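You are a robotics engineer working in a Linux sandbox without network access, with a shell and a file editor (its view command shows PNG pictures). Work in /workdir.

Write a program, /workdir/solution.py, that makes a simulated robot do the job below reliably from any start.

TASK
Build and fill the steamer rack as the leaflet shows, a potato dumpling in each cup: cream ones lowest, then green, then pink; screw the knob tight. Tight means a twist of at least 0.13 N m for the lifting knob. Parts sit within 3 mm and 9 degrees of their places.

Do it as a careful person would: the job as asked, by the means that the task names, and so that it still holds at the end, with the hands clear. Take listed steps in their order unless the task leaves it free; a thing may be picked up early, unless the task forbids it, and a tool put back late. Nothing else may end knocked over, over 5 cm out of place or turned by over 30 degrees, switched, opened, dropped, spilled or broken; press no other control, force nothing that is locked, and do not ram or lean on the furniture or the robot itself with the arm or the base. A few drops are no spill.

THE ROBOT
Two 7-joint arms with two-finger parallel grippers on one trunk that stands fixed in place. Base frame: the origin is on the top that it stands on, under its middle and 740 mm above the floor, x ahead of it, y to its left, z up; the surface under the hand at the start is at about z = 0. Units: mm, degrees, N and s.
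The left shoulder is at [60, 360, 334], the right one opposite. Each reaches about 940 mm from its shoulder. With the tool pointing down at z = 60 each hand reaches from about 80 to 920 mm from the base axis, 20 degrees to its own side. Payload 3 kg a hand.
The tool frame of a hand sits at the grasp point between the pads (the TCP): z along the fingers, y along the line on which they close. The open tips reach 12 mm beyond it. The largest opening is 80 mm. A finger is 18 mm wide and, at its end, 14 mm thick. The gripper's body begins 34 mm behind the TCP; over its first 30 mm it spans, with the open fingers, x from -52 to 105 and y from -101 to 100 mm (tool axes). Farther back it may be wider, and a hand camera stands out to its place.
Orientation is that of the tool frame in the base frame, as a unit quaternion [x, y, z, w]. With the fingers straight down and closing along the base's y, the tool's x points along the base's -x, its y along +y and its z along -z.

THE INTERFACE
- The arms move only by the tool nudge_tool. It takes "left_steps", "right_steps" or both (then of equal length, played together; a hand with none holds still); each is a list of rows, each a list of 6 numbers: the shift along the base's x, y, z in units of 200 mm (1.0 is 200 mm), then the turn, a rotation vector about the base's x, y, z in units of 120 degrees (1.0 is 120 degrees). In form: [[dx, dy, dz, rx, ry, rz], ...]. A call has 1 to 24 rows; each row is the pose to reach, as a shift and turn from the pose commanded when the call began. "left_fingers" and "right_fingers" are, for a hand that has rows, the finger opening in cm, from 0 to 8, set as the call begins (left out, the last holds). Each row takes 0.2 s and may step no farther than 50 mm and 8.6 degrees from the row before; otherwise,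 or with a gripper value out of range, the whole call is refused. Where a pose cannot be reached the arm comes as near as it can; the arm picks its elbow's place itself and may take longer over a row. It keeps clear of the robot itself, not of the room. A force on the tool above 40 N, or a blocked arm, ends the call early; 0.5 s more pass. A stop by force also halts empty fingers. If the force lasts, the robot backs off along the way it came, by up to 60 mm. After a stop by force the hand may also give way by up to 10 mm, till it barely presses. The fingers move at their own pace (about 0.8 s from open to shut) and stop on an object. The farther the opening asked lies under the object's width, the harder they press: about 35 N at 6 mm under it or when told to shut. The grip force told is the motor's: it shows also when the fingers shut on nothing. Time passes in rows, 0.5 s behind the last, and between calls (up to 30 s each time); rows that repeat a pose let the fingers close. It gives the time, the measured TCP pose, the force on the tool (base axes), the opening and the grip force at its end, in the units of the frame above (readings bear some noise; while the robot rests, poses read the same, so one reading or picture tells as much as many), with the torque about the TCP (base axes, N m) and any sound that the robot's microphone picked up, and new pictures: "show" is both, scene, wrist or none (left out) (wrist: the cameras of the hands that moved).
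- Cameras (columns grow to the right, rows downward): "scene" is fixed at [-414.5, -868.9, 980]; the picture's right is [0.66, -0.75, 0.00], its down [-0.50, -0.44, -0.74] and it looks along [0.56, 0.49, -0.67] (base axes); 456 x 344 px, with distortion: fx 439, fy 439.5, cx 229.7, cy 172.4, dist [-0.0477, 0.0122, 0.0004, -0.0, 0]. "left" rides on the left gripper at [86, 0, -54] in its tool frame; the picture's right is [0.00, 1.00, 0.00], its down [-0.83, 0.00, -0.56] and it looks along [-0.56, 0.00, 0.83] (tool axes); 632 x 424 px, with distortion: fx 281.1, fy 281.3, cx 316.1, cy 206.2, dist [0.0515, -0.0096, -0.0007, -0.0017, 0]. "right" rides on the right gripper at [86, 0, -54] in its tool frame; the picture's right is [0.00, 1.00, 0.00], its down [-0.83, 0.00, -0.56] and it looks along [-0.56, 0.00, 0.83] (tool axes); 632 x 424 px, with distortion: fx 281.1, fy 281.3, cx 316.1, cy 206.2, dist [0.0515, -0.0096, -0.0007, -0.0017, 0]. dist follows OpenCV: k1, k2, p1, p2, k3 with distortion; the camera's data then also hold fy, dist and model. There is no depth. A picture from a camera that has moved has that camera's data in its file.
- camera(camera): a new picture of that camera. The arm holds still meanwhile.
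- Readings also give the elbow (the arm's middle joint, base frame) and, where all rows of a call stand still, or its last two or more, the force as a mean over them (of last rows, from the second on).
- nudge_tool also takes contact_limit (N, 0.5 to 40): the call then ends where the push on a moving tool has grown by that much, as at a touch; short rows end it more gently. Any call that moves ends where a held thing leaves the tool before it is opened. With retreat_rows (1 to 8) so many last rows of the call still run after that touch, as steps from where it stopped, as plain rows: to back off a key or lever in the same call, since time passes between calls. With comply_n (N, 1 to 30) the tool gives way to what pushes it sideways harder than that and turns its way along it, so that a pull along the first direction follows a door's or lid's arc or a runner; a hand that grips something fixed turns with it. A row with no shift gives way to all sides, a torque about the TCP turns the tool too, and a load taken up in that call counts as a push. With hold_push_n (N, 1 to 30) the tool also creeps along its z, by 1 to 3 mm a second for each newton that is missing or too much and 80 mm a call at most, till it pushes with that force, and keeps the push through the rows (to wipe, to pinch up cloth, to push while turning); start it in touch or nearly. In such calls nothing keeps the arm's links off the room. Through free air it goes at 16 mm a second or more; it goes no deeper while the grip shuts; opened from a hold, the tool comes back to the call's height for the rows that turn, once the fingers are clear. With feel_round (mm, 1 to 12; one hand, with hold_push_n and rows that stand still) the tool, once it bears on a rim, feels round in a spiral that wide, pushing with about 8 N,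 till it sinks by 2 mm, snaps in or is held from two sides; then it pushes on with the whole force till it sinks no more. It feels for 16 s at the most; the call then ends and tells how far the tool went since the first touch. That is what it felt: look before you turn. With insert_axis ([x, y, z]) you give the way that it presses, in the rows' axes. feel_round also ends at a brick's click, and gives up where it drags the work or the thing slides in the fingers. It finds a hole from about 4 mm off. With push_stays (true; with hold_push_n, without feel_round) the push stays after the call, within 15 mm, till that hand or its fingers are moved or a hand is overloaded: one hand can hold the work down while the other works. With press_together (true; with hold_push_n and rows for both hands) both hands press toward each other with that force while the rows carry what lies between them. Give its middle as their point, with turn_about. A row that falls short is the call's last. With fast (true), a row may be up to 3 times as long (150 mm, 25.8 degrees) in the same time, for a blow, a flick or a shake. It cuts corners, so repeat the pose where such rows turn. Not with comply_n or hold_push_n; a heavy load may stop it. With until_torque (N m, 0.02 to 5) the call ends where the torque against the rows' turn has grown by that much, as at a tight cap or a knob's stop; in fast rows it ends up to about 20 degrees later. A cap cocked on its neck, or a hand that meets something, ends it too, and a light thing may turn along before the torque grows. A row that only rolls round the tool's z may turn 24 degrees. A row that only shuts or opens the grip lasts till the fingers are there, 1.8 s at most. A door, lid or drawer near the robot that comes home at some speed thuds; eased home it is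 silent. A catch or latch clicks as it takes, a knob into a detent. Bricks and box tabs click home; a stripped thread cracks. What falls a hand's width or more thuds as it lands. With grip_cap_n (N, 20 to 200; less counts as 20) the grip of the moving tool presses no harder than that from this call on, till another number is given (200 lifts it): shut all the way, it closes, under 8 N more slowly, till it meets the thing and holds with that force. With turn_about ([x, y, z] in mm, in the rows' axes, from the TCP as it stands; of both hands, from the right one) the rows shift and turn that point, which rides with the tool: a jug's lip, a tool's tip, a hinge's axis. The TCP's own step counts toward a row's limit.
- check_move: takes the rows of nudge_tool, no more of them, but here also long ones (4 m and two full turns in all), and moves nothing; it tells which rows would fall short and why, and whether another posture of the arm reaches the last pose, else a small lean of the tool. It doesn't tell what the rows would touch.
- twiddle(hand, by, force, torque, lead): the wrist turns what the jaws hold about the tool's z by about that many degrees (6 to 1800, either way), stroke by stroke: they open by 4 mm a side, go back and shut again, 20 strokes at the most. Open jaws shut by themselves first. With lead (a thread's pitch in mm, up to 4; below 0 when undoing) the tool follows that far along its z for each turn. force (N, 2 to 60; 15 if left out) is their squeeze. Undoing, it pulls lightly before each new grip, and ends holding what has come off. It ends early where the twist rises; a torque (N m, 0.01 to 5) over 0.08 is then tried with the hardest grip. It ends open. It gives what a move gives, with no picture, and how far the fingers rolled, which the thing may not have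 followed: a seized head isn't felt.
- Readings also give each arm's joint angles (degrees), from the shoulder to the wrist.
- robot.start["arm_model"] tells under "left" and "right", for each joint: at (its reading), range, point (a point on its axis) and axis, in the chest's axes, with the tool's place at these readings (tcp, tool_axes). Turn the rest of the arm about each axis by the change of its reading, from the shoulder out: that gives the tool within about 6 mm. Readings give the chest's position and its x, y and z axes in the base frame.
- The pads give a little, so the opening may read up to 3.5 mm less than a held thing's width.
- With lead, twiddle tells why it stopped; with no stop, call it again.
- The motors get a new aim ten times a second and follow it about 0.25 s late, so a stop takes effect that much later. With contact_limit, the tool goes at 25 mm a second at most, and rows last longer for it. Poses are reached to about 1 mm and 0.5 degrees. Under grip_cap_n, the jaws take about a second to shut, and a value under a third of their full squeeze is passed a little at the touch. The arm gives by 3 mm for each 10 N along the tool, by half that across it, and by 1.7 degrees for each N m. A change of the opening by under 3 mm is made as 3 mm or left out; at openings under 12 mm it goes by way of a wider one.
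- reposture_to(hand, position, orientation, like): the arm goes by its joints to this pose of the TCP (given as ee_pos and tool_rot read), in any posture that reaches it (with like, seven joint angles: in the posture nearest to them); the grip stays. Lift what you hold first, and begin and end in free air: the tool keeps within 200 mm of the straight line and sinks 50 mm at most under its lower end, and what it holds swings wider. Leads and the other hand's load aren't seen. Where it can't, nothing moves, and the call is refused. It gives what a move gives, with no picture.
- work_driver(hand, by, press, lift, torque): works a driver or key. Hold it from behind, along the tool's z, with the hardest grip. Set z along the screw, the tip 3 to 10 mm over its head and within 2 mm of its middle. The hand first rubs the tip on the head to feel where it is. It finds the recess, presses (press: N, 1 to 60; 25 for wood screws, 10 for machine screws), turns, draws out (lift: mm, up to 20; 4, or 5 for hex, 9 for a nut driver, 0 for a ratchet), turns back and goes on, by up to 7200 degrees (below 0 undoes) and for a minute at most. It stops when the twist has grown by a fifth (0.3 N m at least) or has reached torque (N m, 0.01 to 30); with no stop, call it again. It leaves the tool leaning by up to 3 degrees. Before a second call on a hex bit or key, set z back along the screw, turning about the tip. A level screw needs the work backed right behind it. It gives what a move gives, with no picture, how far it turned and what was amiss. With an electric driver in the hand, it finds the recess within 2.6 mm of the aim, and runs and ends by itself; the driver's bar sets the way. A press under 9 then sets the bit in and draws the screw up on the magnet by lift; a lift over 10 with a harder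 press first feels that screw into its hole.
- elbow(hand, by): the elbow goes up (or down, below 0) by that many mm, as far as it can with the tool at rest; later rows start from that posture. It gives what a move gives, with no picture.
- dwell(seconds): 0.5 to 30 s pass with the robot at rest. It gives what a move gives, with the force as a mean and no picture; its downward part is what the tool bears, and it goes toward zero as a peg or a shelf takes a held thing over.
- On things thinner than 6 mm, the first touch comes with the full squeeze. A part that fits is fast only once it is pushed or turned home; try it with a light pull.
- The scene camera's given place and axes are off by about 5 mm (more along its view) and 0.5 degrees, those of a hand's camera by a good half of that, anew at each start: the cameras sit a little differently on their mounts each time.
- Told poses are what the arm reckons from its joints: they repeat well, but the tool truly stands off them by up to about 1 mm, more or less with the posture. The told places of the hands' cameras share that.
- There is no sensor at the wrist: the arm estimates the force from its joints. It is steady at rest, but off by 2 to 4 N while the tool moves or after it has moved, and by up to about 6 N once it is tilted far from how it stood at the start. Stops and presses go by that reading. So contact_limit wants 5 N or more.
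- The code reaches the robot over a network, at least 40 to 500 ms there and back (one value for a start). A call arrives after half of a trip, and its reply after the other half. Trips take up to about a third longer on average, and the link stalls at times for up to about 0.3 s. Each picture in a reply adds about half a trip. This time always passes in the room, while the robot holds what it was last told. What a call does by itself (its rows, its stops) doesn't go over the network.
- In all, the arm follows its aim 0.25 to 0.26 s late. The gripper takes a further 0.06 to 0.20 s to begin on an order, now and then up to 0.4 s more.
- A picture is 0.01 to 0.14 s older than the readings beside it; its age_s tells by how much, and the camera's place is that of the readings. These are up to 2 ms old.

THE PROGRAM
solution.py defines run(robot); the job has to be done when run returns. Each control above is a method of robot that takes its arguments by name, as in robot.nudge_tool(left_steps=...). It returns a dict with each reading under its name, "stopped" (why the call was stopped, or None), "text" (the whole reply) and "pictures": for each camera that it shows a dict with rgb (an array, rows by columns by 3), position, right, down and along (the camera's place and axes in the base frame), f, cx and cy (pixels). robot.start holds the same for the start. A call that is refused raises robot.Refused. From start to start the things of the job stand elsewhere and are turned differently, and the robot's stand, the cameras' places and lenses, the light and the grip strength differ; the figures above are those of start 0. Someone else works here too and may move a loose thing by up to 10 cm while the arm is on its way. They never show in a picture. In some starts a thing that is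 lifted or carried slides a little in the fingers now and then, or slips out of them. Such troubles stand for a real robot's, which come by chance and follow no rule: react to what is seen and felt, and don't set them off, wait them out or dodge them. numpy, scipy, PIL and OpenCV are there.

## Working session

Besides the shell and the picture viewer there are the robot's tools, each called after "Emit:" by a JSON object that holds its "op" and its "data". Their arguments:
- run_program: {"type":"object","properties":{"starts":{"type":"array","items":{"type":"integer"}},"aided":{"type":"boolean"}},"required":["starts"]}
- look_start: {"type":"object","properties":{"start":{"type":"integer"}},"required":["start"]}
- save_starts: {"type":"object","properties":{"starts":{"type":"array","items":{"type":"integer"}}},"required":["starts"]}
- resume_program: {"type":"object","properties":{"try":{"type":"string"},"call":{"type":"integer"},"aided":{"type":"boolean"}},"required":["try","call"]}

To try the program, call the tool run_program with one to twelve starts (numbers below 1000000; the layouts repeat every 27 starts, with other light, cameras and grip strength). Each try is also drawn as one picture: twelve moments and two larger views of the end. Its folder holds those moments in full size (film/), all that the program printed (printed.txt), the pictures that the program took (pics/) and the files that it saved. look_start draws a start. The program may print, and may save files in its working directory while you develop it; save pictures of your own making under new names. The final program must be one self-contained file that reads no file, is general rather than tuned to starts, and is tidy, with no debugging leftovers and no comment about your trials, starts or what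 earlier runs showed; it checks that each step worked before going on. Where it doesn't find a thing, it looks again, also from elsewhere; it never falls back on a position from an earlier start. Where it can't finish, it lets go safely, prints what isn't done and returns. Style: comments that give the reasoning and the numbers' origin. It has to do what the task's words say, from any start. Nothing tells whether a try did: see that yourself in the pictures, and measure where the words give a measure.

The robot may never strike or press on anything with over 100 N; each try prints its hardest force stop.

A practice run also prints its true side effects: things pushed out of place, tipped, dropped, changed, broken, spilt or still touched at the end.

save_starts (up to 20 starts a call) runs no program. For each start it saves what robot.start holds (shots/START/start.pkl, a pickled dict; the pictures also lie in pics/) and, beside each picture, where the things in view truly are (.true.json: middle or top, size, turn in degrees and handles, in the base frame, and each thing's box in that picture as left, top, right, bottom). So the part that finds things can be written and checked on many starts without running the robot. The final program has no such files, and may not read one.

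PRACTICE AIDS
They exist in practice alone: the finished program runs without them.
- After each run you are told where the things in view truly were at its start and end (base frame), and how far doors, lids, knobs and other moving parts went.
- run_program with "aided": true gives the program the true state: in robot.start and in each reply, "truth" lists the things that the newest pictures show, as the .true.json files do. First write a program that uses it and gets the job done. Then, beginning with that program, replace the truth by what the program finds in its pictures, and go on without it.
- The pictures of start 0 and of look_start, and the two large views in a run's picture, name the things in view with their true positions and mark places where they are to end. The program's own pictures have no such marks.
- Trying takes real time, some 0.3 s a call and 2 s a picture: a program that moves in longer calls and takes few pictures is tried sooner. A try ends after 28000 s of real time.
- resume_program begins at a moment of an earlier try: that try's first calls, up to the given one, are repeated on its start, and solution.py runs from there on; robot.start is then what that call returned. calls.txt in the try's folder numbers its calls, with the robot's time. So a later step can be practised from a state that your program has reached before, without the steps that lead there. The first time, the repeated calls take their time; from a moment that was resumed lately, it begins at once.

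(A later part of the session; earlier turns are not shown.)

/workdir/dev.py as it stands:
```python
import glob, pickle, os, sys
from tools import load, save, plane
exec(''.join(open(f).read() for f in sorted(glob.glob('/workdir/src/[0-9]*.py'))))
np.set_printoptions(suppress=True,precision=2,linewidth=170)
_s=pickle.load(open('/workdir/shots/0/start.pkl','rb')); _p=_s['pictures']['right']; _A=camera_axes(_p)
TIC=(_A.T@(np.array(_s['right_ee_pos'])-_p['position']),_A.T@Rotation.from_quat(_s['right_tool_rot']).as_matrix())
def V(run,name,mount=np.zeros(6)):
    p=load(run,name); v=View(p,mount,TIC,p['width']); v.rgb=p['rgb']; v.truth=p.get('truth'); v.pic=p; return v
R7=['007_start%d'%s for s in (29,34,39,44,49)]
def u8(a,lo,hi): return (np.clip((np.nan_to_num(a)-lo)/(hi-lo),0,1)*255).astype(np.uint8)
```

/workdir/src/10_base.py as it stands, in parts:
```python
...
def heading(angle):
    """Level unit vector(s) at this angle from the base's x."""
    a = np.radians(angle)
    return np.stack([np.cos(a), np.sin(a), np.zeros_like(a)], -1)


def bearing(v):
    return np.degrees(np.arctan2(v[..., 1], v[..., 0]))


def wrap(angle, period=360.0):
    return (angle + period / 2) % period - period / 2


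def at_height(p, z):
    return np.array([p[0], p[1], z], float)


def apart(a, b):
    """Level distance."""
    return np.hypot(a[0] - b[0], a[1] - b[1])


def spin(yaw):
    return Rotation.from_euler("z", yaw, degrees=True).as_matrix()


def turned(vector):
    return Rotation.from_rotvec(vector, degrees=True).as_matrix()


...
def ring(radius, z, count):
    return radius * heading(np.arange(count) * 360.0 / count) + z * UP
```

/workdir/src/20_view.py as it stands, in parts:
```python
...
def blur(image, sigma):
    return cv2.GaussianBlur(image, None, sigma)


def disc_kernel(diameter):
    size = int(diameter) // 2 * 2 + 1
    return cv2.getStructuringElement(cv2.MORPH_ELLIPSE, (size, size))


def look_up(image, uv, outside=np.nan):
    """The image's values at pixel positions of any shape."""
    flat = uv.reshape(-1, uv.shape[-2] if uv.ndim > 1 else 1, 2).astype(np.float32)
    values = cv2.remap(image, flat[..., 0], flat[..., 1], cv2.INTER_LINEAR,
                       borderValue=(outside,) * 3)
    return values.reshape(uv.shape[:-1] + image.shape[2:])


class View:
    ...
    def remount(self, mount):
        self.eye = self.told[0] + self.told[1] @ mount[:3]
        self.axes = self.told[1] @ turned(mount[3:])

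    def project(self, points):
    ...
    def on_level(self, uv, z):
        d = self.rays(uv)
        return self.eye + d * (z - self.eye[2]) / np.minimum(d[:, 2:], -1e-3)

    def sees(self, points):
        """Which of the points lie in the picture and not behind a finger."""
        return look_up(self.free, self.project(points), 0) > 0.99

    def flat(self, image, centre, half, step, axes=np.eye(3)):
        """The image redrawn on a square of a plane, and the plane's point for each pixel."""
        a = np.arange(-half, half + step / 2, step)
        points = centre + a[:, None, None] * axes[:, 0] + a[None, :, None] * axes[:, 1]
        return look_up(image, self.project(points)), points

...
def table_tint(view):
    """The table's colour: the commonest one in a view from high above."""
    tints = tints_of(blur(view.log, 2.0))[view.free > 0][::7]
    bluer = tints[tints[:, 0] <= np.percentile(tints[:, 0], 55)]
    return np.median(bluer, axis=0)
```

View /workdir/v/a.png

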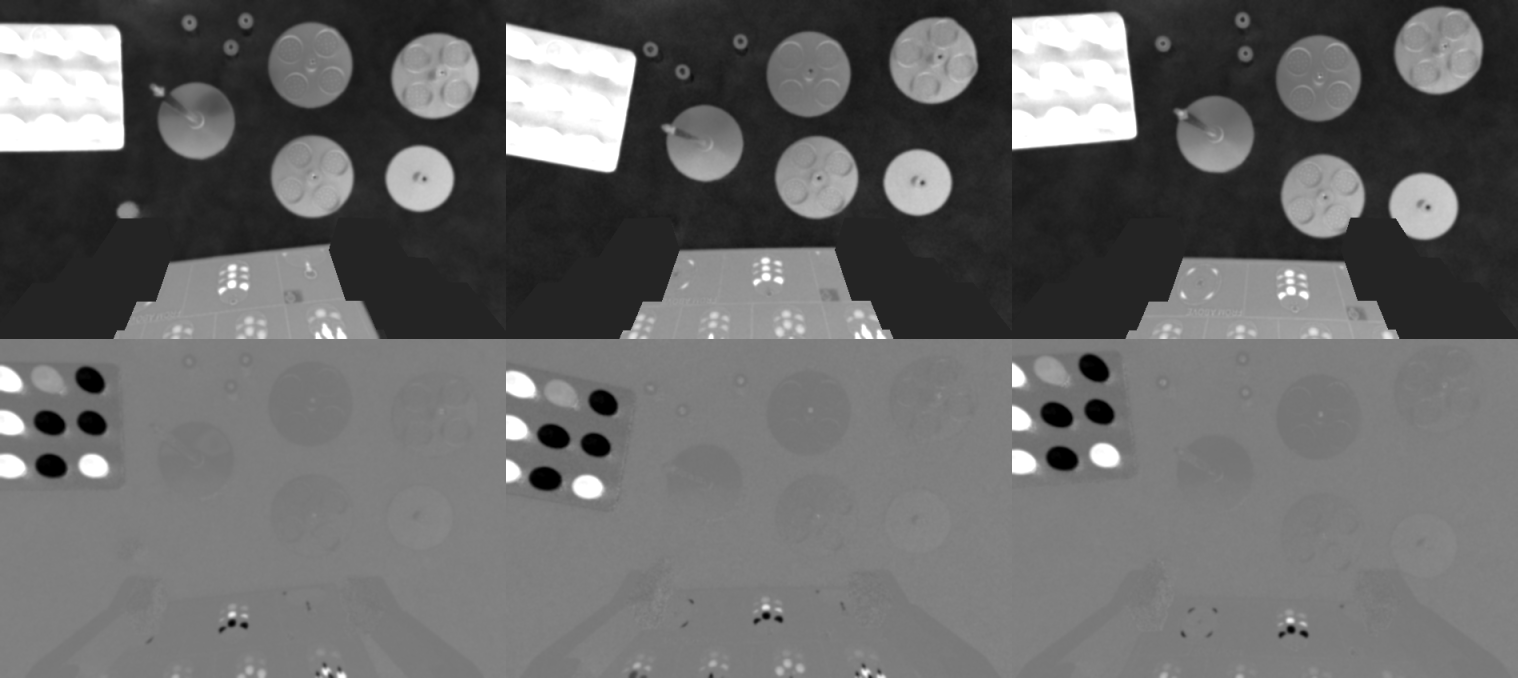

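```bash
cd /workdir; cat > src/30_find.py <<'EOF'
# ---------------------------------------------------------------- finding things
# Tints counted from the table's blue: steel has a warmth of 0.15 to 0.4, wood and
# dumplings over 0.5. Greenness is about -0.04 for wood, 0 for steel, 0.09 for cream,
# 0.47 for green and -0.43 for pink dumplings.

def off_table(view, table):
    """1 where a pixel shows anything but the table; NaN behind the fingers."""
    warmth = view.tints(table)[..., 0]
    glare = view.log.min(2) > np.log(235)
    return np.where(view.free > 0, (warmth > 0.1) | glare, np.nan).astype(np.float32)


def ring_mean(image, inner, outer):
    """Mean of the known pixels in a ring round each pixel, and the share that is known."""
    r = np.hypot(*(np.indices((2 * int(outer) + 3,) * 2) - int(outer) - 1))
    kernel = ((r >= inner) & (r <= outer)).astype(np.float32)
    kernel /= kernel.sum()
    known = cv2.filter2D(np.isfinite(image).astype(np.float32), -1, kernel,
                         borderType=cv2.BORDER_CONSTANT)
    total = cv2.filter2D(np.nan_to_num(image), -1, kernel, borderType=cv2.BORDER_CONSTANT)
    return total / np.maximum(known, 1e-3), known


def peaks(score, least, spacing):
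    """Rows and columns of the local maxima over `least`, the best first."""
    score = np.nan_to_num(score, nan=-9).astype(np.float32)
    tops = np.argwhere((score >= cv2.dilate(score, np.ones((5, 5)))) & (score > least))
    kept = []
    for top in sorted(tops, key=lambda t: -score[tuple(t)]):
        if all(np.hypot(*(top - k)) > spacing for k in kept):
            kept.append(top)
    return [tuple(k) for k in kept]


def vertex(before, at, after):
    """Where the parabola through three samples peaks, from the middle one."""
    return np.clip((before - after) / np.minimum(2 * (before - 2 * at + after), -1e-9), -1, 1)


def below_camera(view, z):
    """Middle and half width of the square at height z that the picture covers best."""
    middle = view.on_level(view.K[:2, 2], z)[0]
    return middle, min(1.1 * np.linalg.norm(middle - view.eye), 480)


def edge_points(view, image, points, normals, reach):
    """Slides each point along its normal to where the image rises most steeply.
    Returns the moved points of those that met an edge."""
    steps = np.linspace(-reach, reach, 41)
    line = points[:, None] + steps[:, None] * normals[:, None]
    values = cv2.GaussianBlur(look_up(image, view.project(line)), (7, 1), 1.2)
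    rise = np.nan_to_num(np.gradient(values, axis=1))
    rows, k = np.arange(len(points)), rise[:, 1:-1].argmax(1) + 1
    best = rise[rows, k]
    shift = steps[k] + vertex(rise[rows, k - 1], best, rise[rows, k + 1]) * reach / 20
    met = view.sees(line).all(1) & (best > 0.3 * np.median(best)) & (abs(shift) < 0.9 * reach)
    return (points + shift[:, None] * normals)[met], met


def fit_circle(view, image, centre, radius, reach):
    """The level circle near the given one across which the image rises outwards:
    its centre, its radius and the share of its outline that agrees."""
    normals = ring(1, 0, 72)
    centre, share = np.array(centre, float), 0.0
    for span in (reach, reach * 0.6):
        found, _ = edge_points(view, image, centre + radius * normals, normals, span)
        if len(found) < 18:
            return centre, radius, 0.0
        fit = least_squares(lambda x: np.hypot(*(found[:, :2] - x[:2]).T) - x[2],
                            [*centre[:2], radius], loss="cauchy", f_scale=reach / 12)
        centre[:2], radius = fit.x[:2], fit.x[2]
        share = np.sum(abs(fit.fun) < reach / 5) / len(normals)
    return centre, radius, share


def find_discs(view, table, kinds):
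    """Steel discs on the table's blue. `kinds` maps a name to the radius and height of its
    rim; the result lists (name, centre, score), the best first."""
    step, found = 1.5, []
    solid = off_table(view, table)
    steel = solid * (view.tints(table)[..., 0] < 0.52)
    for name, (radius, z) in kinds.items():
        middle, half = below_camera(view, z)
        inside, points = view.flat(steel, middle, half, step)
        outside, _ = view.flat(steel, middle, half, step)
        inner, known = ring_mean(inside, (radius - 6) / step, (radius - 1) / step)
        outer, _ = ring_mean(outside, (radius + 1.5) / step, (radius + 6) / step)
        score = np.where(known > 0.7, inner - outer, 0)
        found += [(name, points[k], score[k]) for k in peaks(score, 0.62, 60 / step)]
    kept = []
    for disc in sorted(found, key=lambda d: -d[2]):
        if all(apart(disc[1], k[1]) > 50 for k in kept):
            kept.append(disc)
    return kept


def find_dumplings(view, table, support):
    """(colour, centre) of each dumpling; `support` tells the height that it lies on."""
    tints = view.tints(table)
    warmth, green = tints[..., 0], tints[..., 1]
    masks = {"cream": (warmth > 0.48) & (green > 0.025) & (green < 0.22),
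             "green": (warmth > 0.4) & (green > 0.22), "pink": (warmth > 0.4) & (green < -0.22)}
    found = []
    for colour, mask in masks.items():
        mask = cv2.morphologyEx((mask & (view.free > 0)).astype(np.uint8), cv2.MORPH_OPEN,
                                disc_kernel(7))
        outlines = cv2.findContours(mask, cv2.RETR_EXTERNAL, cv2.CHAIN_APPROX_NONE)[0]
        for outline in outlines:
            blob = cv2.drawContours(np.zeros_like(mask), [outline], 0, 1, -1)
            depth = cv2.distanceTransform(blob, cv2.DIST_L2, 5)
            edge = outline[:, 0].astype(float)
            clear = cv2.erode(view.free, np.ones((7, 7)), borderValue=0)
            edge = edge[look_up(clear, edge, 0) > 0.5]
            for row, column in peaks(depth, max(5, 0.75 * depth.max()), 1.6 * depth.max()):
                near = edge[np.hypot(*(edge - [column, row]).T) < 1.9 * depth[row, column]]
                if len(near) < 3.5 * depth[row, column]:
                    continue
                z = support(view.on_level([column, row], DUMPLING_H)[0]) + DUMPLING_H / 2
                centre, size = fit_dumpling(view, near, view.on_level([column, row], z)[0])
                if 0.8 < size < 1.15:
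                    found.append((colour, centre))
    return found


def fit_dumpling(view, outline, guess):
    """Centre, at the height of the guess, and relative size of the flattened ball that the
    rays through the outline touch. Stretched in z it is a true ball."""
    stretch = np.array([1, 1, 2 * DUMPLING_R / DUMPLING_H])
    rays = view.rays(outline) * stretch
    rays /= np.linalg.norm(rays, axis=1, keepdims=True)

    def misses(x):
        to_centre = (at_height(x, guess[2]) - view.eye) * stretch
        return np.linalg.norm(np.cross(rays, to_centre), axis=1) - x[2]

    fit = least_squares(misses, [*guess[:2], DUMPLING_R], loss="cauchy", f_scale=0.7)
    is_round = np.median(abs(fit.fun)) < 1.2
    return at_height(fit.x, guess[2]), is_round * fit.x[2] / DUMPLING_R


def find_tubes(view, z):
    """Centres of tube ends that face up at height z: a dark bore in a closed bright ring."""
    step = 1.0
    middle, half = below_camera(view, z)
    grey, points = view.flat(np.where(view.free > 0, view.grey, np.nan), middle, half, step)
    bore, known = ring_mean(grey, 0, 4.5 / step)
    smooth = blur(grey, 0.8 / step)
    rim = np.sort([np.roll(smooth, np.round(d[:2] / step).astype(int), (0, 1))
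                   for d in ring(9.3, 0, 16)], axis=0)[1]
    found = []
    for k in peaks(np.where(known > 0.95, rim - bore, 0), 0.4, 15 / step):
        centre, radius, share = fit_circle(view, view.grey, points[k], TUBE_BORE, 3.0)
        if share > 0.6 and abs(radius - TUBE_BORE) < 1.3:
            found.append(centre)
    return found


def find_knobs(view, table):
    """Centres of black, knob-sized lumps with the bare table round them."""
    step = 1.5
    middle, half = below_camera(view, KNOB_H - 8)
    grey, points = view.flat(np.where(view.free > 0, view.grey, np.nan), middle, half, step)
    solid, _ = view.flat(off_table(view, table), middle, half, step)
    warmth, _ = view.flat(view.tints(table)[..., 0], middle, half, step)
    core, known = ring_mean(grey, 0, 12 / step)
    around, known_around = ring_mean(grey, 26 / step, 32 / step)
    likely = ((known > 0.95) & (known_around > 0.5)
              & (ring_mean(solid, 26 / step, 32 / step)[0] < 0.5)
              & (ring_mean(solid, 0, 12 / step)[0] > 0.6)
              & (ring_mean(warmth, 0, 12 / step)[0] < 0.45))
    return [points[k] for k in peaks(np.where(likely, around - core, 0), 0.5, 30 / step)]


CUPS = CUP_AT * heading(np.arange(4) * 90.0 + 45)
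CUP_DOTS = np.vstack([[0, 0, 0], ring(8.0, 0, 4), ring(15.2, 0, 12)])
TRAY_DOTS = (CUPS[:, None] + CUP_DOTS).reshape(-1, 3) + DOT_Z * UP


def find_dots(view, origin, axes):
    """The perforations round a tray's guessed pose, as points in the plane of its dots."""
    step = 0.4
    grey, points = view.flat(view.grey, origin + axes[:, 2] * DOT_Z, 100, step, axes)
    smooth = blur(grey, 1.0 / step)
    xx, yy, xy = (cv2.Sobel(smooth, -1, *order, scale=0.25 / step ** 2)
                  for order in ((2, 0), (0, 2), (1, 1)))
    # A dot curves up in every direction; an edge or a groove does not.
    dip = np.nan_to_num((xx + yy) / 2 - np.hypot((xx - yy) / 2, xy))
    top = (dip >= cv2.dilate(dip, np.ones((9, 9)))) & (dip > 0.03)
    i, j = np.nonzero(top[1:-1, 1:-1])
    i, j = i + 1, j + 1
    bowl = np.nan_to_num(xx + yy)
    di = vertex(bowl[i - 1, j], bowl[i, j], bowl[i + 1, j])
    dj = vertex(bowl[i, j - 1], bowl[i, j], bowl[i, j + 1])
    dots = points[i, j] + step * (di[:, None] * axes[:, 0] + dj[:, None] * axes[:, 1])
    return dots[view.sees(dots)] if len(dots) else dots


def cup_centres(dots):
    """The dots that have four others evenly round them and a ring of more beyond."""
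    if len(dots) < 17:
        return np.zeros((0, 3))
    distance, index = cKDTree(dots).query(dots, 17)
    inner = distance[:, 1:5].mean(1)
    lopsided = np.linalg.norm(dots[index[:, 1:5]].mean(1) - dots, axis=1)
    outer = (abs(distance[:, 5:] / inner[:, None] - 1.9) < 0.25).sum(1)
    return dots[(abs(inner - 8) < 2) & (lopsided < 0.7) & (outer >= 8)
                & (np.ptp(distance[:, 1:5], axis=1) < 2)]


class TrayFit:
    """A tray's pose (the middle of its underside and its axes) from its perforations."""

    def __init__(self, origin, axes):
        self.origin, self.axes = np.array(origin, float), axes
        self.model = self.pixels = np.zeros((0, 3))

    @property
    def yaw(self):
        return bearing(self.axes[:, 0])

    @property
    def tilt(self):
        return np.degrees(np.arccos(min(self.axes[2, 2], 1.0)))

    def solve(self, view, model, pixels, level=False):
        def placed(x):
            return self.origin + x[:3], turned(x[3:]) @ self.axes

        def misses(x):
            origin, axes = placed(x)
            stay = x[[2, 3, 4]] * (3.0 if level else 0.02)
            return np.r_[(view.project(model @ axes.T + origin) - pixels).ravel(), stay]

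        self.origin, self.axes = placed(least_squares(misses, np.zeros(6), loss="soft_l1",
                                                      f_scale=0.5).x)

    def refine(self, view, level=False):
        """From a pose that is right within 3 mm; tells how many dots agree."""
        for tolerance in (3.2, 1.5, 0.7):
            dots = find_dots(view, self.origin, self.axes)
            if len(dots) < 10:
                return 0
            distance, index = cKDTree(dots).query(TRAY_DOTS @ self.axes.T + self.origin)
            near = distance < tolerance
            if near.sum() < 10:
                return 0
            self.model, self.pixels = TRAY_DOTS[near], view.project(dots[index[near]])
            self.solve(view, self.model, self.pixels, level)
        return len(self.model)


def fit_tray(view, origin, axes):
    """The tray within some 20 mm and 20 degrees of tilt of this pose, or None."""
    centres = cup_centres(find_dots(view, origin, axes))
    local = (centres - origin) @ axes
    keep = abs(np.hypot(local[:, 0], local[:, 1]) - CUP_AT) < 24
    centres, local = centres[keep], local[keep]
    if not 3 <= len(centres) <= 4:
        return None
    # Neighbouring cups lie along the tray's axes; the tray looks the same every 90 degrees.
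    sides = [a - b for i, a in enumerate(local) for b in local[:i] if apart(a, b) < 80]
    turn = np.angle(np.sum(np.exp(4j * np.radians(bearing(np.array(sides))))), deg=True) / 4
    which = cKDTree(CUPS @ spin(turn).T).query(local)[1]
    if len(set(which)) < len(which):
        return None
    tray = TrayFit(origin, axes @ spin(turn))
    tray.solve(view, CUPS[which] + DOT_Z * UP, view.project(centres))
    return tray if tray.refine(view) >= 35 else None


def calibrate(views, trays, mount):
    """The camera's mount that makes several views of one tray on the table agree."""
    first = trays[0]
    quarters = [np.round((t.yaw - first.yaw) / 90) * 90 for t in trays]

    def misses(x):
        out = []
        for k, (view, tray) in enumerate(zip(views, trays)):
            # The arm's own pose is good to some 0.3 mm and 0.05 degrees from view to view.
            slack = x[10 + 6 * k:16 + 6 * k]
            view.remount(x[:6] + slack)
            points = tray.model @ spin(x[9] + quarters[k]).T + x[6:9]
            out += [(view.project(points) - tray.pixels).ravel() / 0.2,
                    slack / [0.3, 0.3, 0.3, 0.05, 0.05, 0.05]]
        return np.concatenate(out + [[x[8] / 0.5]])

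    start = np.r_[mount, first.origin[:2], 0, first.yaw, np.zeros(6 * len(views))]
    fit = least_squares(misses, start, loss="soft_l1")
    for view in views:
        view.remount(fit.x[:6])
    return fit.x[:6], np.abs(fit.x[10:].reshape(-1, 6)[:, :3]).max()


def fit_hole(view, centre):
    """Centre and yaw of the dark square hole near this point of a hub's top, or None."""
    grey, points = view.flat(view.grey, centre, 22, 0.4)
    inner, outer = ring_mean(grey, 0, 4.5 / 0.4)[0], ring_mean(grey, 8.5 / 0.4, 11.5 / 0.4)[0]
    spots = peaks(outer - inner, 0.4, 20)
    if not spots:
        return None
    x = np.r_[points[spots[0]][:2], 0.0, HOLE_HALF]
    around = look_up(view.grey, view.project(points[spots[0]] + ring(6.5, 0, 72)))
    x[2] = np.angle(np.sum(around * np.exp(4j * np.radians(np.arange(72) * 5))), deg=True) / 4
    sides = np.repeat(np.arange(4) * 90.0, 9)
    along = np.tile(np.linspace(-3.8, 3.8, 9), 4)[:, None]
    for reach in (2.5, 1.5):
        normals = heading(x[2] + sides)
        start = at_height(x, centre[2]) + x[3] * normals + along * heading(x[2] + sides + 90)
        found, met = edge_points(view, view.grey, start, normals, reach)
        if met.sum() < 24:
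            return None
        fit = least_squares(lambda y: ((found - at_height(y, 0)) * heading(y[2] + sides[met])).sum(1)
                            - y[3], x, loss="cauchy", f_scale=0.2)
        x = fit.x
    if abs(x[3] - HOLE_HALF) > 0.9 or np.median(abs(fit.fun)) > 0.25:
        return None
    return at_height(x, centre[2]), x[2]


def fit_post(views, guess, lowest, yaws):
    """Place and yaw of the square post from its outline in views from several sides, and
    how well the weakest outline shows. Only the part above `lowest` is used."""
    across, heights = np.arange(-16, 16.01, 0.1), np.arange(lowest, POST_SHOULDER - 4, 1.0)
    profiles = []
    for view in views:
        ahead = at_height(guess - view.eye, 0)
        reach = np.linalg.norm(ahead)
        side = np.cross(UP, ahead) / reach
        # On an upright plane through the post, its edges are upright lines.
        points = at_height(guess, 0) + heights[:, None, None] * UP + across[:, None] * side
        strip = cv2.GaussianBlur(look_up(np.exp(view.log), view.project(points)), (15, 5), 2.5)
        strip[~view.sees(points)] = np.nan
        slope = np.gradient(strip, axis=1) / np.nanmean(strip, axis=(1, 2), keepdims=True)
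        steep = np.sqrt(np.nan_to_num(np.linalg.norm(slope, axis=2))).mean(0)
        profiles.append((ahead / reach, side, reach, steep / np.median(steep)))

    def strengths(centres, yaw):
        corners = centres[:, None] + ring(POST_HALF * 2 ** 0.5, 0, 4) @ spin(yaw + 45).T
        out = []
        for view, (ahead, side, reach, steep) in zip(views, profiles):
            seen = (corners - view.eye) @ side / ((corners - view.eye) @ ahead) * reach
            out += [np.interp(edge, across, steep) for edge in (seen.min(1), seen.max(1))]
        return np.array(out)

    best = at_height(guess, 0)
    for span, step, turns in ((4, 0.2, yaws), (0.4, 0.04, None)):
        a = np.arange(-span, span + step / 2, step)
        centres = best + np.stack(np.meshgrid(a, a, [0.0]), -1).reshape(-1, 3)
        turns = yaw + np.arange(-3, 3.1, 0.25) if turns is None else turns
        scores = np.array([strengths(centres, t).sum(0) for t in turns])
        t, c = np.unravel_index(scores.argmax(), scores.shape)
        best, yaw = centres[c], turns[t]
    return best, yaw, strengths(best[None], yaw).min()


EOF
cat > t2.py <<'EOF'
from dev import *
import time
for r in R7+['005']:
    if r=='005':
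        vs=[V(5,n) for n in ['cal1','cal2','cal4']]; ts=[fit_tray(v,np.array([458,-23,0.]),np.eye(3)) for v in vs]; print(calibrate(vs,ts,np.zeros(6))); break
    t=table_tint(V(r,'s1')); T=V(r,'s2').truth; print(r)
    c=np.array(min([x for x in T if 'tray' in x['name']],key=lambda x:np.hypot(x['centre'][0]-460,x['centre'][1]))['centre'])*[1,1,0.]
    t0=time.time(); vs=[V(r,n) for n in ['c1','c2','c3']]; ts=[fit_tray(v,c,np.eye(3)) for v in vs]
    m,e=calibrate(vs,ts,np.zeros(6)); print(' mount',m,round(e,2),[len(x.model) for x in ts],'t',round(time.time()-t0,1)); pickle.dump(m,open(f'runs/{r}/mount.pkl','wb'))
    x=fit_tray(V(r,'c0',m),c,np.eye(3)); print(' far',x and (x.origin-c,round(x.yaw,1),round(x.tilt,2),len(x.model)),'hole',fit_hole(vs[0],at_height(c,18)))
    for n in ['s0','s1','s2','u1','b0']:
        v=V(r,n,m); t0=time.time()
        D=find_discs(v,t,dict(tray=(TRAY_R,3),foot=(FOOT_R,FOOT_RIM),lid=(LID_R,2))); U=find_tubes(v,28); K=find_knobs(v,t); P=find_dumplings(v,t,lambda p:10)
        def err(c,k): 
            L=[np.array(x['centre'][:2]) for x in v.truth if k in x['name']]; d=min((c[:2]-l for l in L),key=np.linalg.norm,default=np.array([99,99])); return d
        E=np.array([err(c,'dumpl') for _,c in P]).reshape(-1,2); E=E[np.hypot(*E.T)<25]
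        print('  ',n,[(a,round(float(s),2)) for a,c,s in D],'tubes',[c[:2].round().tolist() for c in U],'knob',[k[:2].round().tolist() for k in K],''.join(a[0] for a,_ in P),(E.mean(0),E.std(0)) if len(E) else '',round(time.time()-t0,1))
    vs=[V(r,n,m) for n in ['p1','p2','p3']]; f=[x for x in vs[-1].truth if 'foot' in x['name']][0]; c=np.array(f['centre'])*[1,1,0.]
    p,y,q=fit_post(vs,c,45,np.arange(0,90,2.)); print(' post',p-c,round(wrap(y-f['yaw'],90),1),round(q,2),[ (lambda a:(a[0][:2]-p[:2],round(a[1],1)))(fit_circle(v,-v.tints(t)[...,0],at_height(c,FOOT_RIM),FOOT_R,6)) for v in vs[:2]])
EOF
python3 t2.py 2>&1 | sed 's/np.float64//g; s/array//g'
```

```text
<string>:525: RuntimeWarning: Mean of empty slice
<string>:527: RuntimeWarning: invalid value encountered in divide
007_start29
 mount [-0.88 -2.47 -1.09  0.02  0.2  -0.12] 0.16 [68, 68, 68] t 0.6
 far (([ 0.36, -0.52,  0.25]), (-12.9), (0.01), 68) hole (([449.67, -19.44,  18.  ]), (-13.822217737976125))
   s0 [('foot', 0.95), ('tray', 0.94), ('tray', 0.91)] tubes [] knob [[511.0, -346.0], [178.0, -829.0]] ccccggggpppp (([-0.05, -0.85]), ([0.51, 0.48])) 1.1
   s1 [('tray', 0.97), ('tray', 0.94), ('tray', 0.93), ('foot', 0.9)] tubes [[657.0, -64.0]] knob [[507.0, -341.0]] cgggpppp (([-0.22, -0.37]), ([0.48, 1.41])) 1.1
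   s2 [('tray', 0.96), ('tray', 0.93), ('foot', 0.93), ('tray', 0.92)] tubes [] knob []   0.9
   u1 [] tubes [[181.0, -143.0], [186.0, -239.0], [226.0, -169.0]] knob []   0.2
   b0 [] tubes [] knob [] ccgggpppp (([ 0.4 , -0.83]), ([0.43, 0.55])) 0.3
 post [ 0.6  -0.84  0.  ] -2.5 2.72 [(([-0.46,  0.02]), (68.2)), (([ 0.03, -0.29]), (68.3))]
007_start34
 mount [-0.93  0.73  0.79 -0.08  0.31 -0.07] 0.15 [68, 68, 68] t 0.4
 far (([ 0.79, -1.43, -0.09]), (-13.0), (0.14), 68) hole (([455.81, -21.54,  18.  ]), (-10.73542060938435))
   s0 [('foot', 0.95), ('tray', 0.93), ('tray', 0.91)] tubes [] knob [[541.0, -305.0], [566.0, -833.0]] ccccggggpppp (([-0.03, -1.42]), ([0.28, 0.31])) 1.1
   s1 [('tray', 0.98), ('tray', 0.97), ('foot', 0.95), ('tray', 0.94)] tubes [] knob [] cgggpppp (([ 0.16, -0.99]), ([0.33, 1.36])) 1.0
   s2 [('tray', 0.98), ('tray', 0.97), ('tray', 0.96), ('foot', 0.95)] tubes [] knob []   1.0
   u1 [] tubes [[222.0, -160.0], [238.0, -312.0], [274.0, -259.0]] knob [[246.0, -326.0], [224.0, -160.0]]   0.2
   b0 [] tubes [[237.0, -311.0]] knob [] ccgggpppp (([ 0.34, -1.09]), ([0.31, 0.24])) 0.3
 post [-4.4 -4.4  0. ] 40.0 nan [(([5.09, 3.11]), (68.0)), (([5.01, 2.71]), (68.0))]
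007_start39
 mount [ 0.05  1.15  3.71 -0.17  0.36  0.43] 0.14 [68, 68, 68] t 0.5
 far (([0.61, 0.68, 0.09]), (-12.2), (0.09), 68) hole (([491.93, -20.19,  18.  ]), (-10.740128494472465))
   s0 [('foot', 0.96), ('tray', 0.93), ('tray', 0.89)] tubes [] knob [[544.0, -316.0]] ccccggggpppp (([0.08, 1.07]), ([0.46, 0.38])) 1.1
   s1 [('tray', 0.98), ('tray', 0.96), ('tray', 0.96), ('foot', 0.93)] tubes [] knob [] cggpppp (([-0.8 ,  0.73]), ([0.49, 0.99])) 0.9
   s2 [('tray', 0.97), ('tray', 0.96), ('foot', 0.93), ('tray', 0.92)] tubes [] knob []   1.0
   u1 [] tubes [[189.0, -164.0], [230.0, -298.0], [245.0, -160.0]] knob [[194.0, -164.0]]   0.2
   b0 [] tubes [[231.0, -298.0]] knob [] ccggggpppp (([0.97, 0.73]), ([0.49, 0.37])) 0.4
 post [1.12 1.2  0.  ] 0.2 2.76 [(([-0.39, -0.03]), (68.2)), (([ 0.39, -0.44]), (68.1))]
007_start44
 mount [ 0.84  0.31 -3.45 -0.48  0.15  0.32] 0.1 [68, 68, 68] t 0.5
 far (([ 1.6 , -0.92, -0.13]), (-21.6), (0.17), 68) hole (([455.91, -26.47,  18.  ]), (-20.746757920314096))
   s0 [('tray', 0.95), ('foot', 0.95), ('tray', 0.89)] tubes [[191.0, -266.0], [176.0, -172.0], [218.0, -203.0], [627.0, -348.0]] knob [[469.0, -261.0]] ccccggggpppp (([ 0.99, -1.14]), ([0.4 , 0.33])) 1.1
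   s1 [('tray', 0.98), ('tray', 0.96), ('tray', 0.95), ('foot', 0.92)] tubes [[175.0, -172.0], [217.0, -203.0], [189.0, -266.0]] knob [[468.0, -247.0]] cggggpppp (([-0.06, -1.61]), ([0.18, 0.92])) 1.0
   s2 [('tray', 0.99), ('foot', 0.97), ('tray', 0.96), ('tray', 0.96)] tubes [[216.0, -203.0], [174.0, -172.0]] knob [[468.0, -236.0]]   1.0
   u1 [] tubes [[175.0, -172.0], [189.0, -267.0], [217.0, -203.0]] knob [[290.0, -328.0]]   0.3
   b0 [] tubes [[191.0, -267.0]] knob [] ccggggpppp (([ 1.4 , -1.04]), ([0.4 , 0.67])) 0.4
 post [ 2.   -0.92  0.  ] -2.0 3.03 [(([-0.55,  0.11]), (68.2)), (([ 0.48, -0.31]), (68.0))]
007_start49
 mount [ 1.74 -2.59  3.12 -0.23 -0.04  0.12] 0.13 [68, 68, 68] t 0.5
 far (([-0.31,  0.27,  0.11]), (-10.7), (0.09), 68) hole (([453.13, -22.18,  18.  ]), (-15.470853407993431))
   s0 [('foot', 0.97), ('tray', 0.96), ('tray', 0.71)] tubes [] knob [[548.0, -310.0]] ccccggggpppp (([-1.33,  1.08]), ([0.41, 0.62])) 1.0
   s1 [('tray', 0.99), ('tray', 0.98), ('tray', 0.97), ('foot', 0.97)] tubes [[681.0, -75.0]] knob [] cgggpppp (([-2.93,  0.04]), ([0.42, 1.51])) 0.9
   s2 [('tray', 0.99), ('tray', 0.98), ('foot', 0.96), ('tray', 0.95)] tubes [] knob []   1.0
   u1 [] tubes [[180.0, -154.0], [239.0, -256.0], [248.0, -216.0]] knob []   0.2
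   b0 [] tubes [[240.0, -572.0]] knob [] ccgggpppp (([-0.66,  0.35]), ([0.41, 0.5 ])) 0.3
 post [-1.    1.96  0.  ] -41.8 1.03 [(([ 0.47, -2.06]), (67.8)), (([ 1.26, -1.66]), (67.7))]
(([-0.34, -3.62,  0.95,  0.06, -0.04, -0.04]), (0.09828244138168671))
```

```bash
cd /workdir; ls; cat src/10_base.py; cat src/20_view.py
```

```text
cal5.pkl
dev.py
ex1.py
ex2.py
ex3.py
ex4.py
ex5.py
fit1.py
fit2.py
kin.py
lib0.py
pics
runs
shots
solution.py
src
start0
t1.py
t2.py
tools.py
v
"""Builds and fills the dumpling steamer as its leaflet shows.

The leaflet's order: foot; three times a tray, then a spacer tube and four dumplings
(cream, green, pink); lid; knob. The right arm does the work and finds everything
with its hand camera, which it first calibrates on the perforations of a tray.
The post is taller than the fingers are long, so the hand leans away from it and
can lower each part right down to its seat.

Units are mm, degrees and N. A pose is [x, y, z, yaw, pitch, roll] of the TCP. With
all angles 0 the fingers point down and the camera is on the side of -x; with a
negative pitch the hand leans away from the camera's side, which puts the camera on top.
"""
import cv2
import numpy as np
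from scipy.optimize import least_squares
from scipy.spatial import cKDTree
from scipy.spatial.transform import Rotation

# The parts, as measured in calibrated close-up pictures.
FOOT_R, FOOT_RIM, COLLAR_TOP = 68.0, 11.0, 26.0
POST_HALF, POST_SHOULDER, POST_TOP, STUD_R = 5.0, 173.0, 189.0, 3.0
TRAY_R, PLATE, HUB_R, HUB_TOP, HOLE_HALF = 76.0, 3.0, 12.5, 18.0, 5.5
CUP_AT, CUP_R, CUP_TOP, DOT_Z = 47.4, 25.0, 13.5, 3.3
TUBE_R, TUBE_BORE, TUBE_H = 11.5, 8.0, 28.0
LID_R, LID_TOP = 58.0, 12.0
KNOB_R, KNOB_H = 17.5, 28.0
DUMPLING_R, DUMPLING_H, BOARD_TOP = 20.0, 29.0, 10.0
STOREY = HUB_TOP + TUBE_H
COLOURS = ("cream", "green", "pink")

UP = np.array([0.0, 0.0, 1.0])
FINGERS_DOWN = np.diag([-1.0, 1.0, -1.0])


class Trouble(Exception):
    """A step did not work out; the caller looks again and has another go."""


def heading(angle):
    """Level unit vector(s) at this angle from the base's x."""
    a = np.radians(angle)
    return np.stack([np.cos(a), np.sin(a), np.zeros_like(a)], -1)


def bearing(v):
    return np.degrees(np.arctan2(v[..., 1], v[..., 0]))


def wrap(angle, period=360.0):
    return (angle + period / 2) % period - period / 2


def at_height(p, z):
    return np.array([p[0], p[1], z], float)


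def apart(a, b):
    """Level distance."""
    return np.hypot(a[0] - b[0], a[1] - b[1])


def spin(yaw):
    return Rotation.from_euler("z", yaw, degrees=True).as_matrix()


def turned(vector):
    return Rotation.from_rotvec(vector, degrees=True).as_matrix()


def pose(p, yaw, pitch, roll=0.0):
    return np.array([p[0], p[1], p[2], yaw, pitch, roll], float)


def lifted(q, dz):
    return q + [0, 0, dz, 0, 0, 0]


def axes_of(q):
    """The tool's axes (columns) at the pose(s) q."""
    angles = np.asarray(q)[..., 3:6] * [1, -1, 1]
    return Rotation.from_euler("ZYX", angles, degrees=True).as_matrix() @ FINGERS_DOWN


def pose_from(p, axes, yaw_near):
    yaw, pitch, roll = Rotation.from_matrix(axes @ FINGERS_DOWN).as_euler("ZYX", degrees=True)
    return pose(p, yaw_near + wrap(yaw - yaw_near), -pitch, roll)


def ring(radius, z, count):
    return radius * heading(np.arange(count) * 360.0 / count) + z * UP


# ---------------------------------------------------------------- pictures

def camera_axes(picture):
    told = np.column_stack([picture["right"], picture["down"], picture["along"]])
    return Rotation.from_matrix(told).as_matrix()


def blur(image, sigma):
    return cv2.GaussianBlur(image, None, sigma)


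def disc_kernel(diameter):
    size = int(diameter) // 2 * 2 + 1
    return cv2.getStructuringElement(cv2.MORPH_ELLIPSE, (size, size))


def look_up(image, uv, outside=np.nan):
    """The image's values at pixel positions of any shape."""
    flat = uv.reshape(-1, uv.shape[-2] if uv.ndim > 1 else 1, 2).astype(np.float32)
    values = cv2.remap(image, flat[..., 0], flat[..., 1], cv2.INTER_LINEAR,
                       borderValue=(outside,) * 3)
    return values.reshape(uv.shape[:-1] + image.shape[2:])


class View:
    """A hand camera's picture, with the camera's place corrected by `mount`
    (a shift and a turn in the camera's own axes)."""

    def __init__(self, picture, mount, tool_in_camera, opening):
        self.K = np.array([[picture["f"], 0, picture["cx"]],
                           [0, picture["fy"], picture["cy"]], [0, 0, 1]])
        self.dist = np.array(picture["dist"], float)
        self.told = np.array(picture["position"], float), camera_axes(picture)
        self.tcp = self.told[0] + self.told[1] @ tool_in_camera[0]
        self.tool_axes = self.told[1] @ tool_in_camera[1]
        self.remount(mount)
        # In logarithms, shade and colour cast are mere offsets.
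        self.log = np.log(picture["rgb"].astype(np.float32) + 6)
        self.grey = self.log.mean(2)
        self.free = self._past_fingers(opening)

    def remount(self, mount):
        self.eye = self.told[0] + self.told[1] @ mount[:3]
        self.axes = self.told[1] @ turned(mount[3:])

    def project(self, points):
        c = (np.asarray(points, float) - self.eye) @ self.axes
        depth = np.maximum(c[..., 2], 1.0)
        x, y = np.clip(c[..., 0] / depth, -2, 2), np.clip(c[..., 1] / depth, -2, 2)
        k1, k2, p1, p2, k3 = self.dist
        r2 = x * x + y * y
        gain = 1 + r2 * (k1 + r2 * (k2 + r2 * k3))
        xd = x * gain + 2 * p1 * x * y + p2 * (r2 + 2 * x * x)
        yd = y * gain + p1 * (r2 + 2 * y * y) + 2 * p2 * x * y
        return np.stack([xd, yd], -1) * np.diag(self.K)[:2] + self.K[:2, 2]

    def rays(self, uv):
        """Unit directions of sight through these pixels."""
        n = cv2.undistortPoints(np.asarray(uv, float).reshape(-1, 1, 2), self.K, self.dist)[:, 0]
        d = np.column_stack([n, np.ones(len(n))]) @ self.axes.T
        return d / np.linalg.norm(d, axis=1, keepdims=True)

    def on_level(self, uv, z):
        d = self.rays(uv)
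        return self.eye + d * (z - self.eye[2]) / np.minimum(d[:, 2:], -1e-3)

    def sees(self, points):
        """Which of the points lie in the picture and not behind a finger."""
        return look_up(self.free, self.project(points), 0) > 0.99

    def flat(self, image, centre, half, step, axes=np.eye(3)):
        """The image redrawn on a square of a plane, and the plane's point for each pixel."""
        a = np.arange(-half, half + step / 2, step)
        points = centre + a[:, None, None] * axes[:, 0] + a[None, :, None] * axes[:, 1]
        return look_up(image, self.project(points)), points

    def _past_fingers(self, opening):
        free = np.ones(self.grey.shape, np.float32)
        for low, high in finger_boxes(opening):
            corners = box_corners(low - 2, high + 2) @ self.tool_axes.T + self.tcp
            cv2.fillConvexPoly(free, cv2.convexHull(self.project(corners).astype(np.int32)), 0)
        return free

    def tints(self, table):
        """Per pixel: warmth (red over blue) and greenness, both counted from the table's."""
        return tints_of(blur(self.log, 1.0)) - table


def tints_of(log):
    r, g, b = log[..., 0], log[..., 1], log[..., 2]
    return np.stack([r - b, g - (r + b) / 2], -1)


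def table_tint(view):
    """The table's colour: the commonest one in a view from high above."""
    tints = tints_of(blur(view.log, 2.0))[view.free > 0][::7]
    bluer = tints[tints[:, 0] <= np.percentile(tints[:, 0], 55)]
    return np.median(bluer, axis=0)
```

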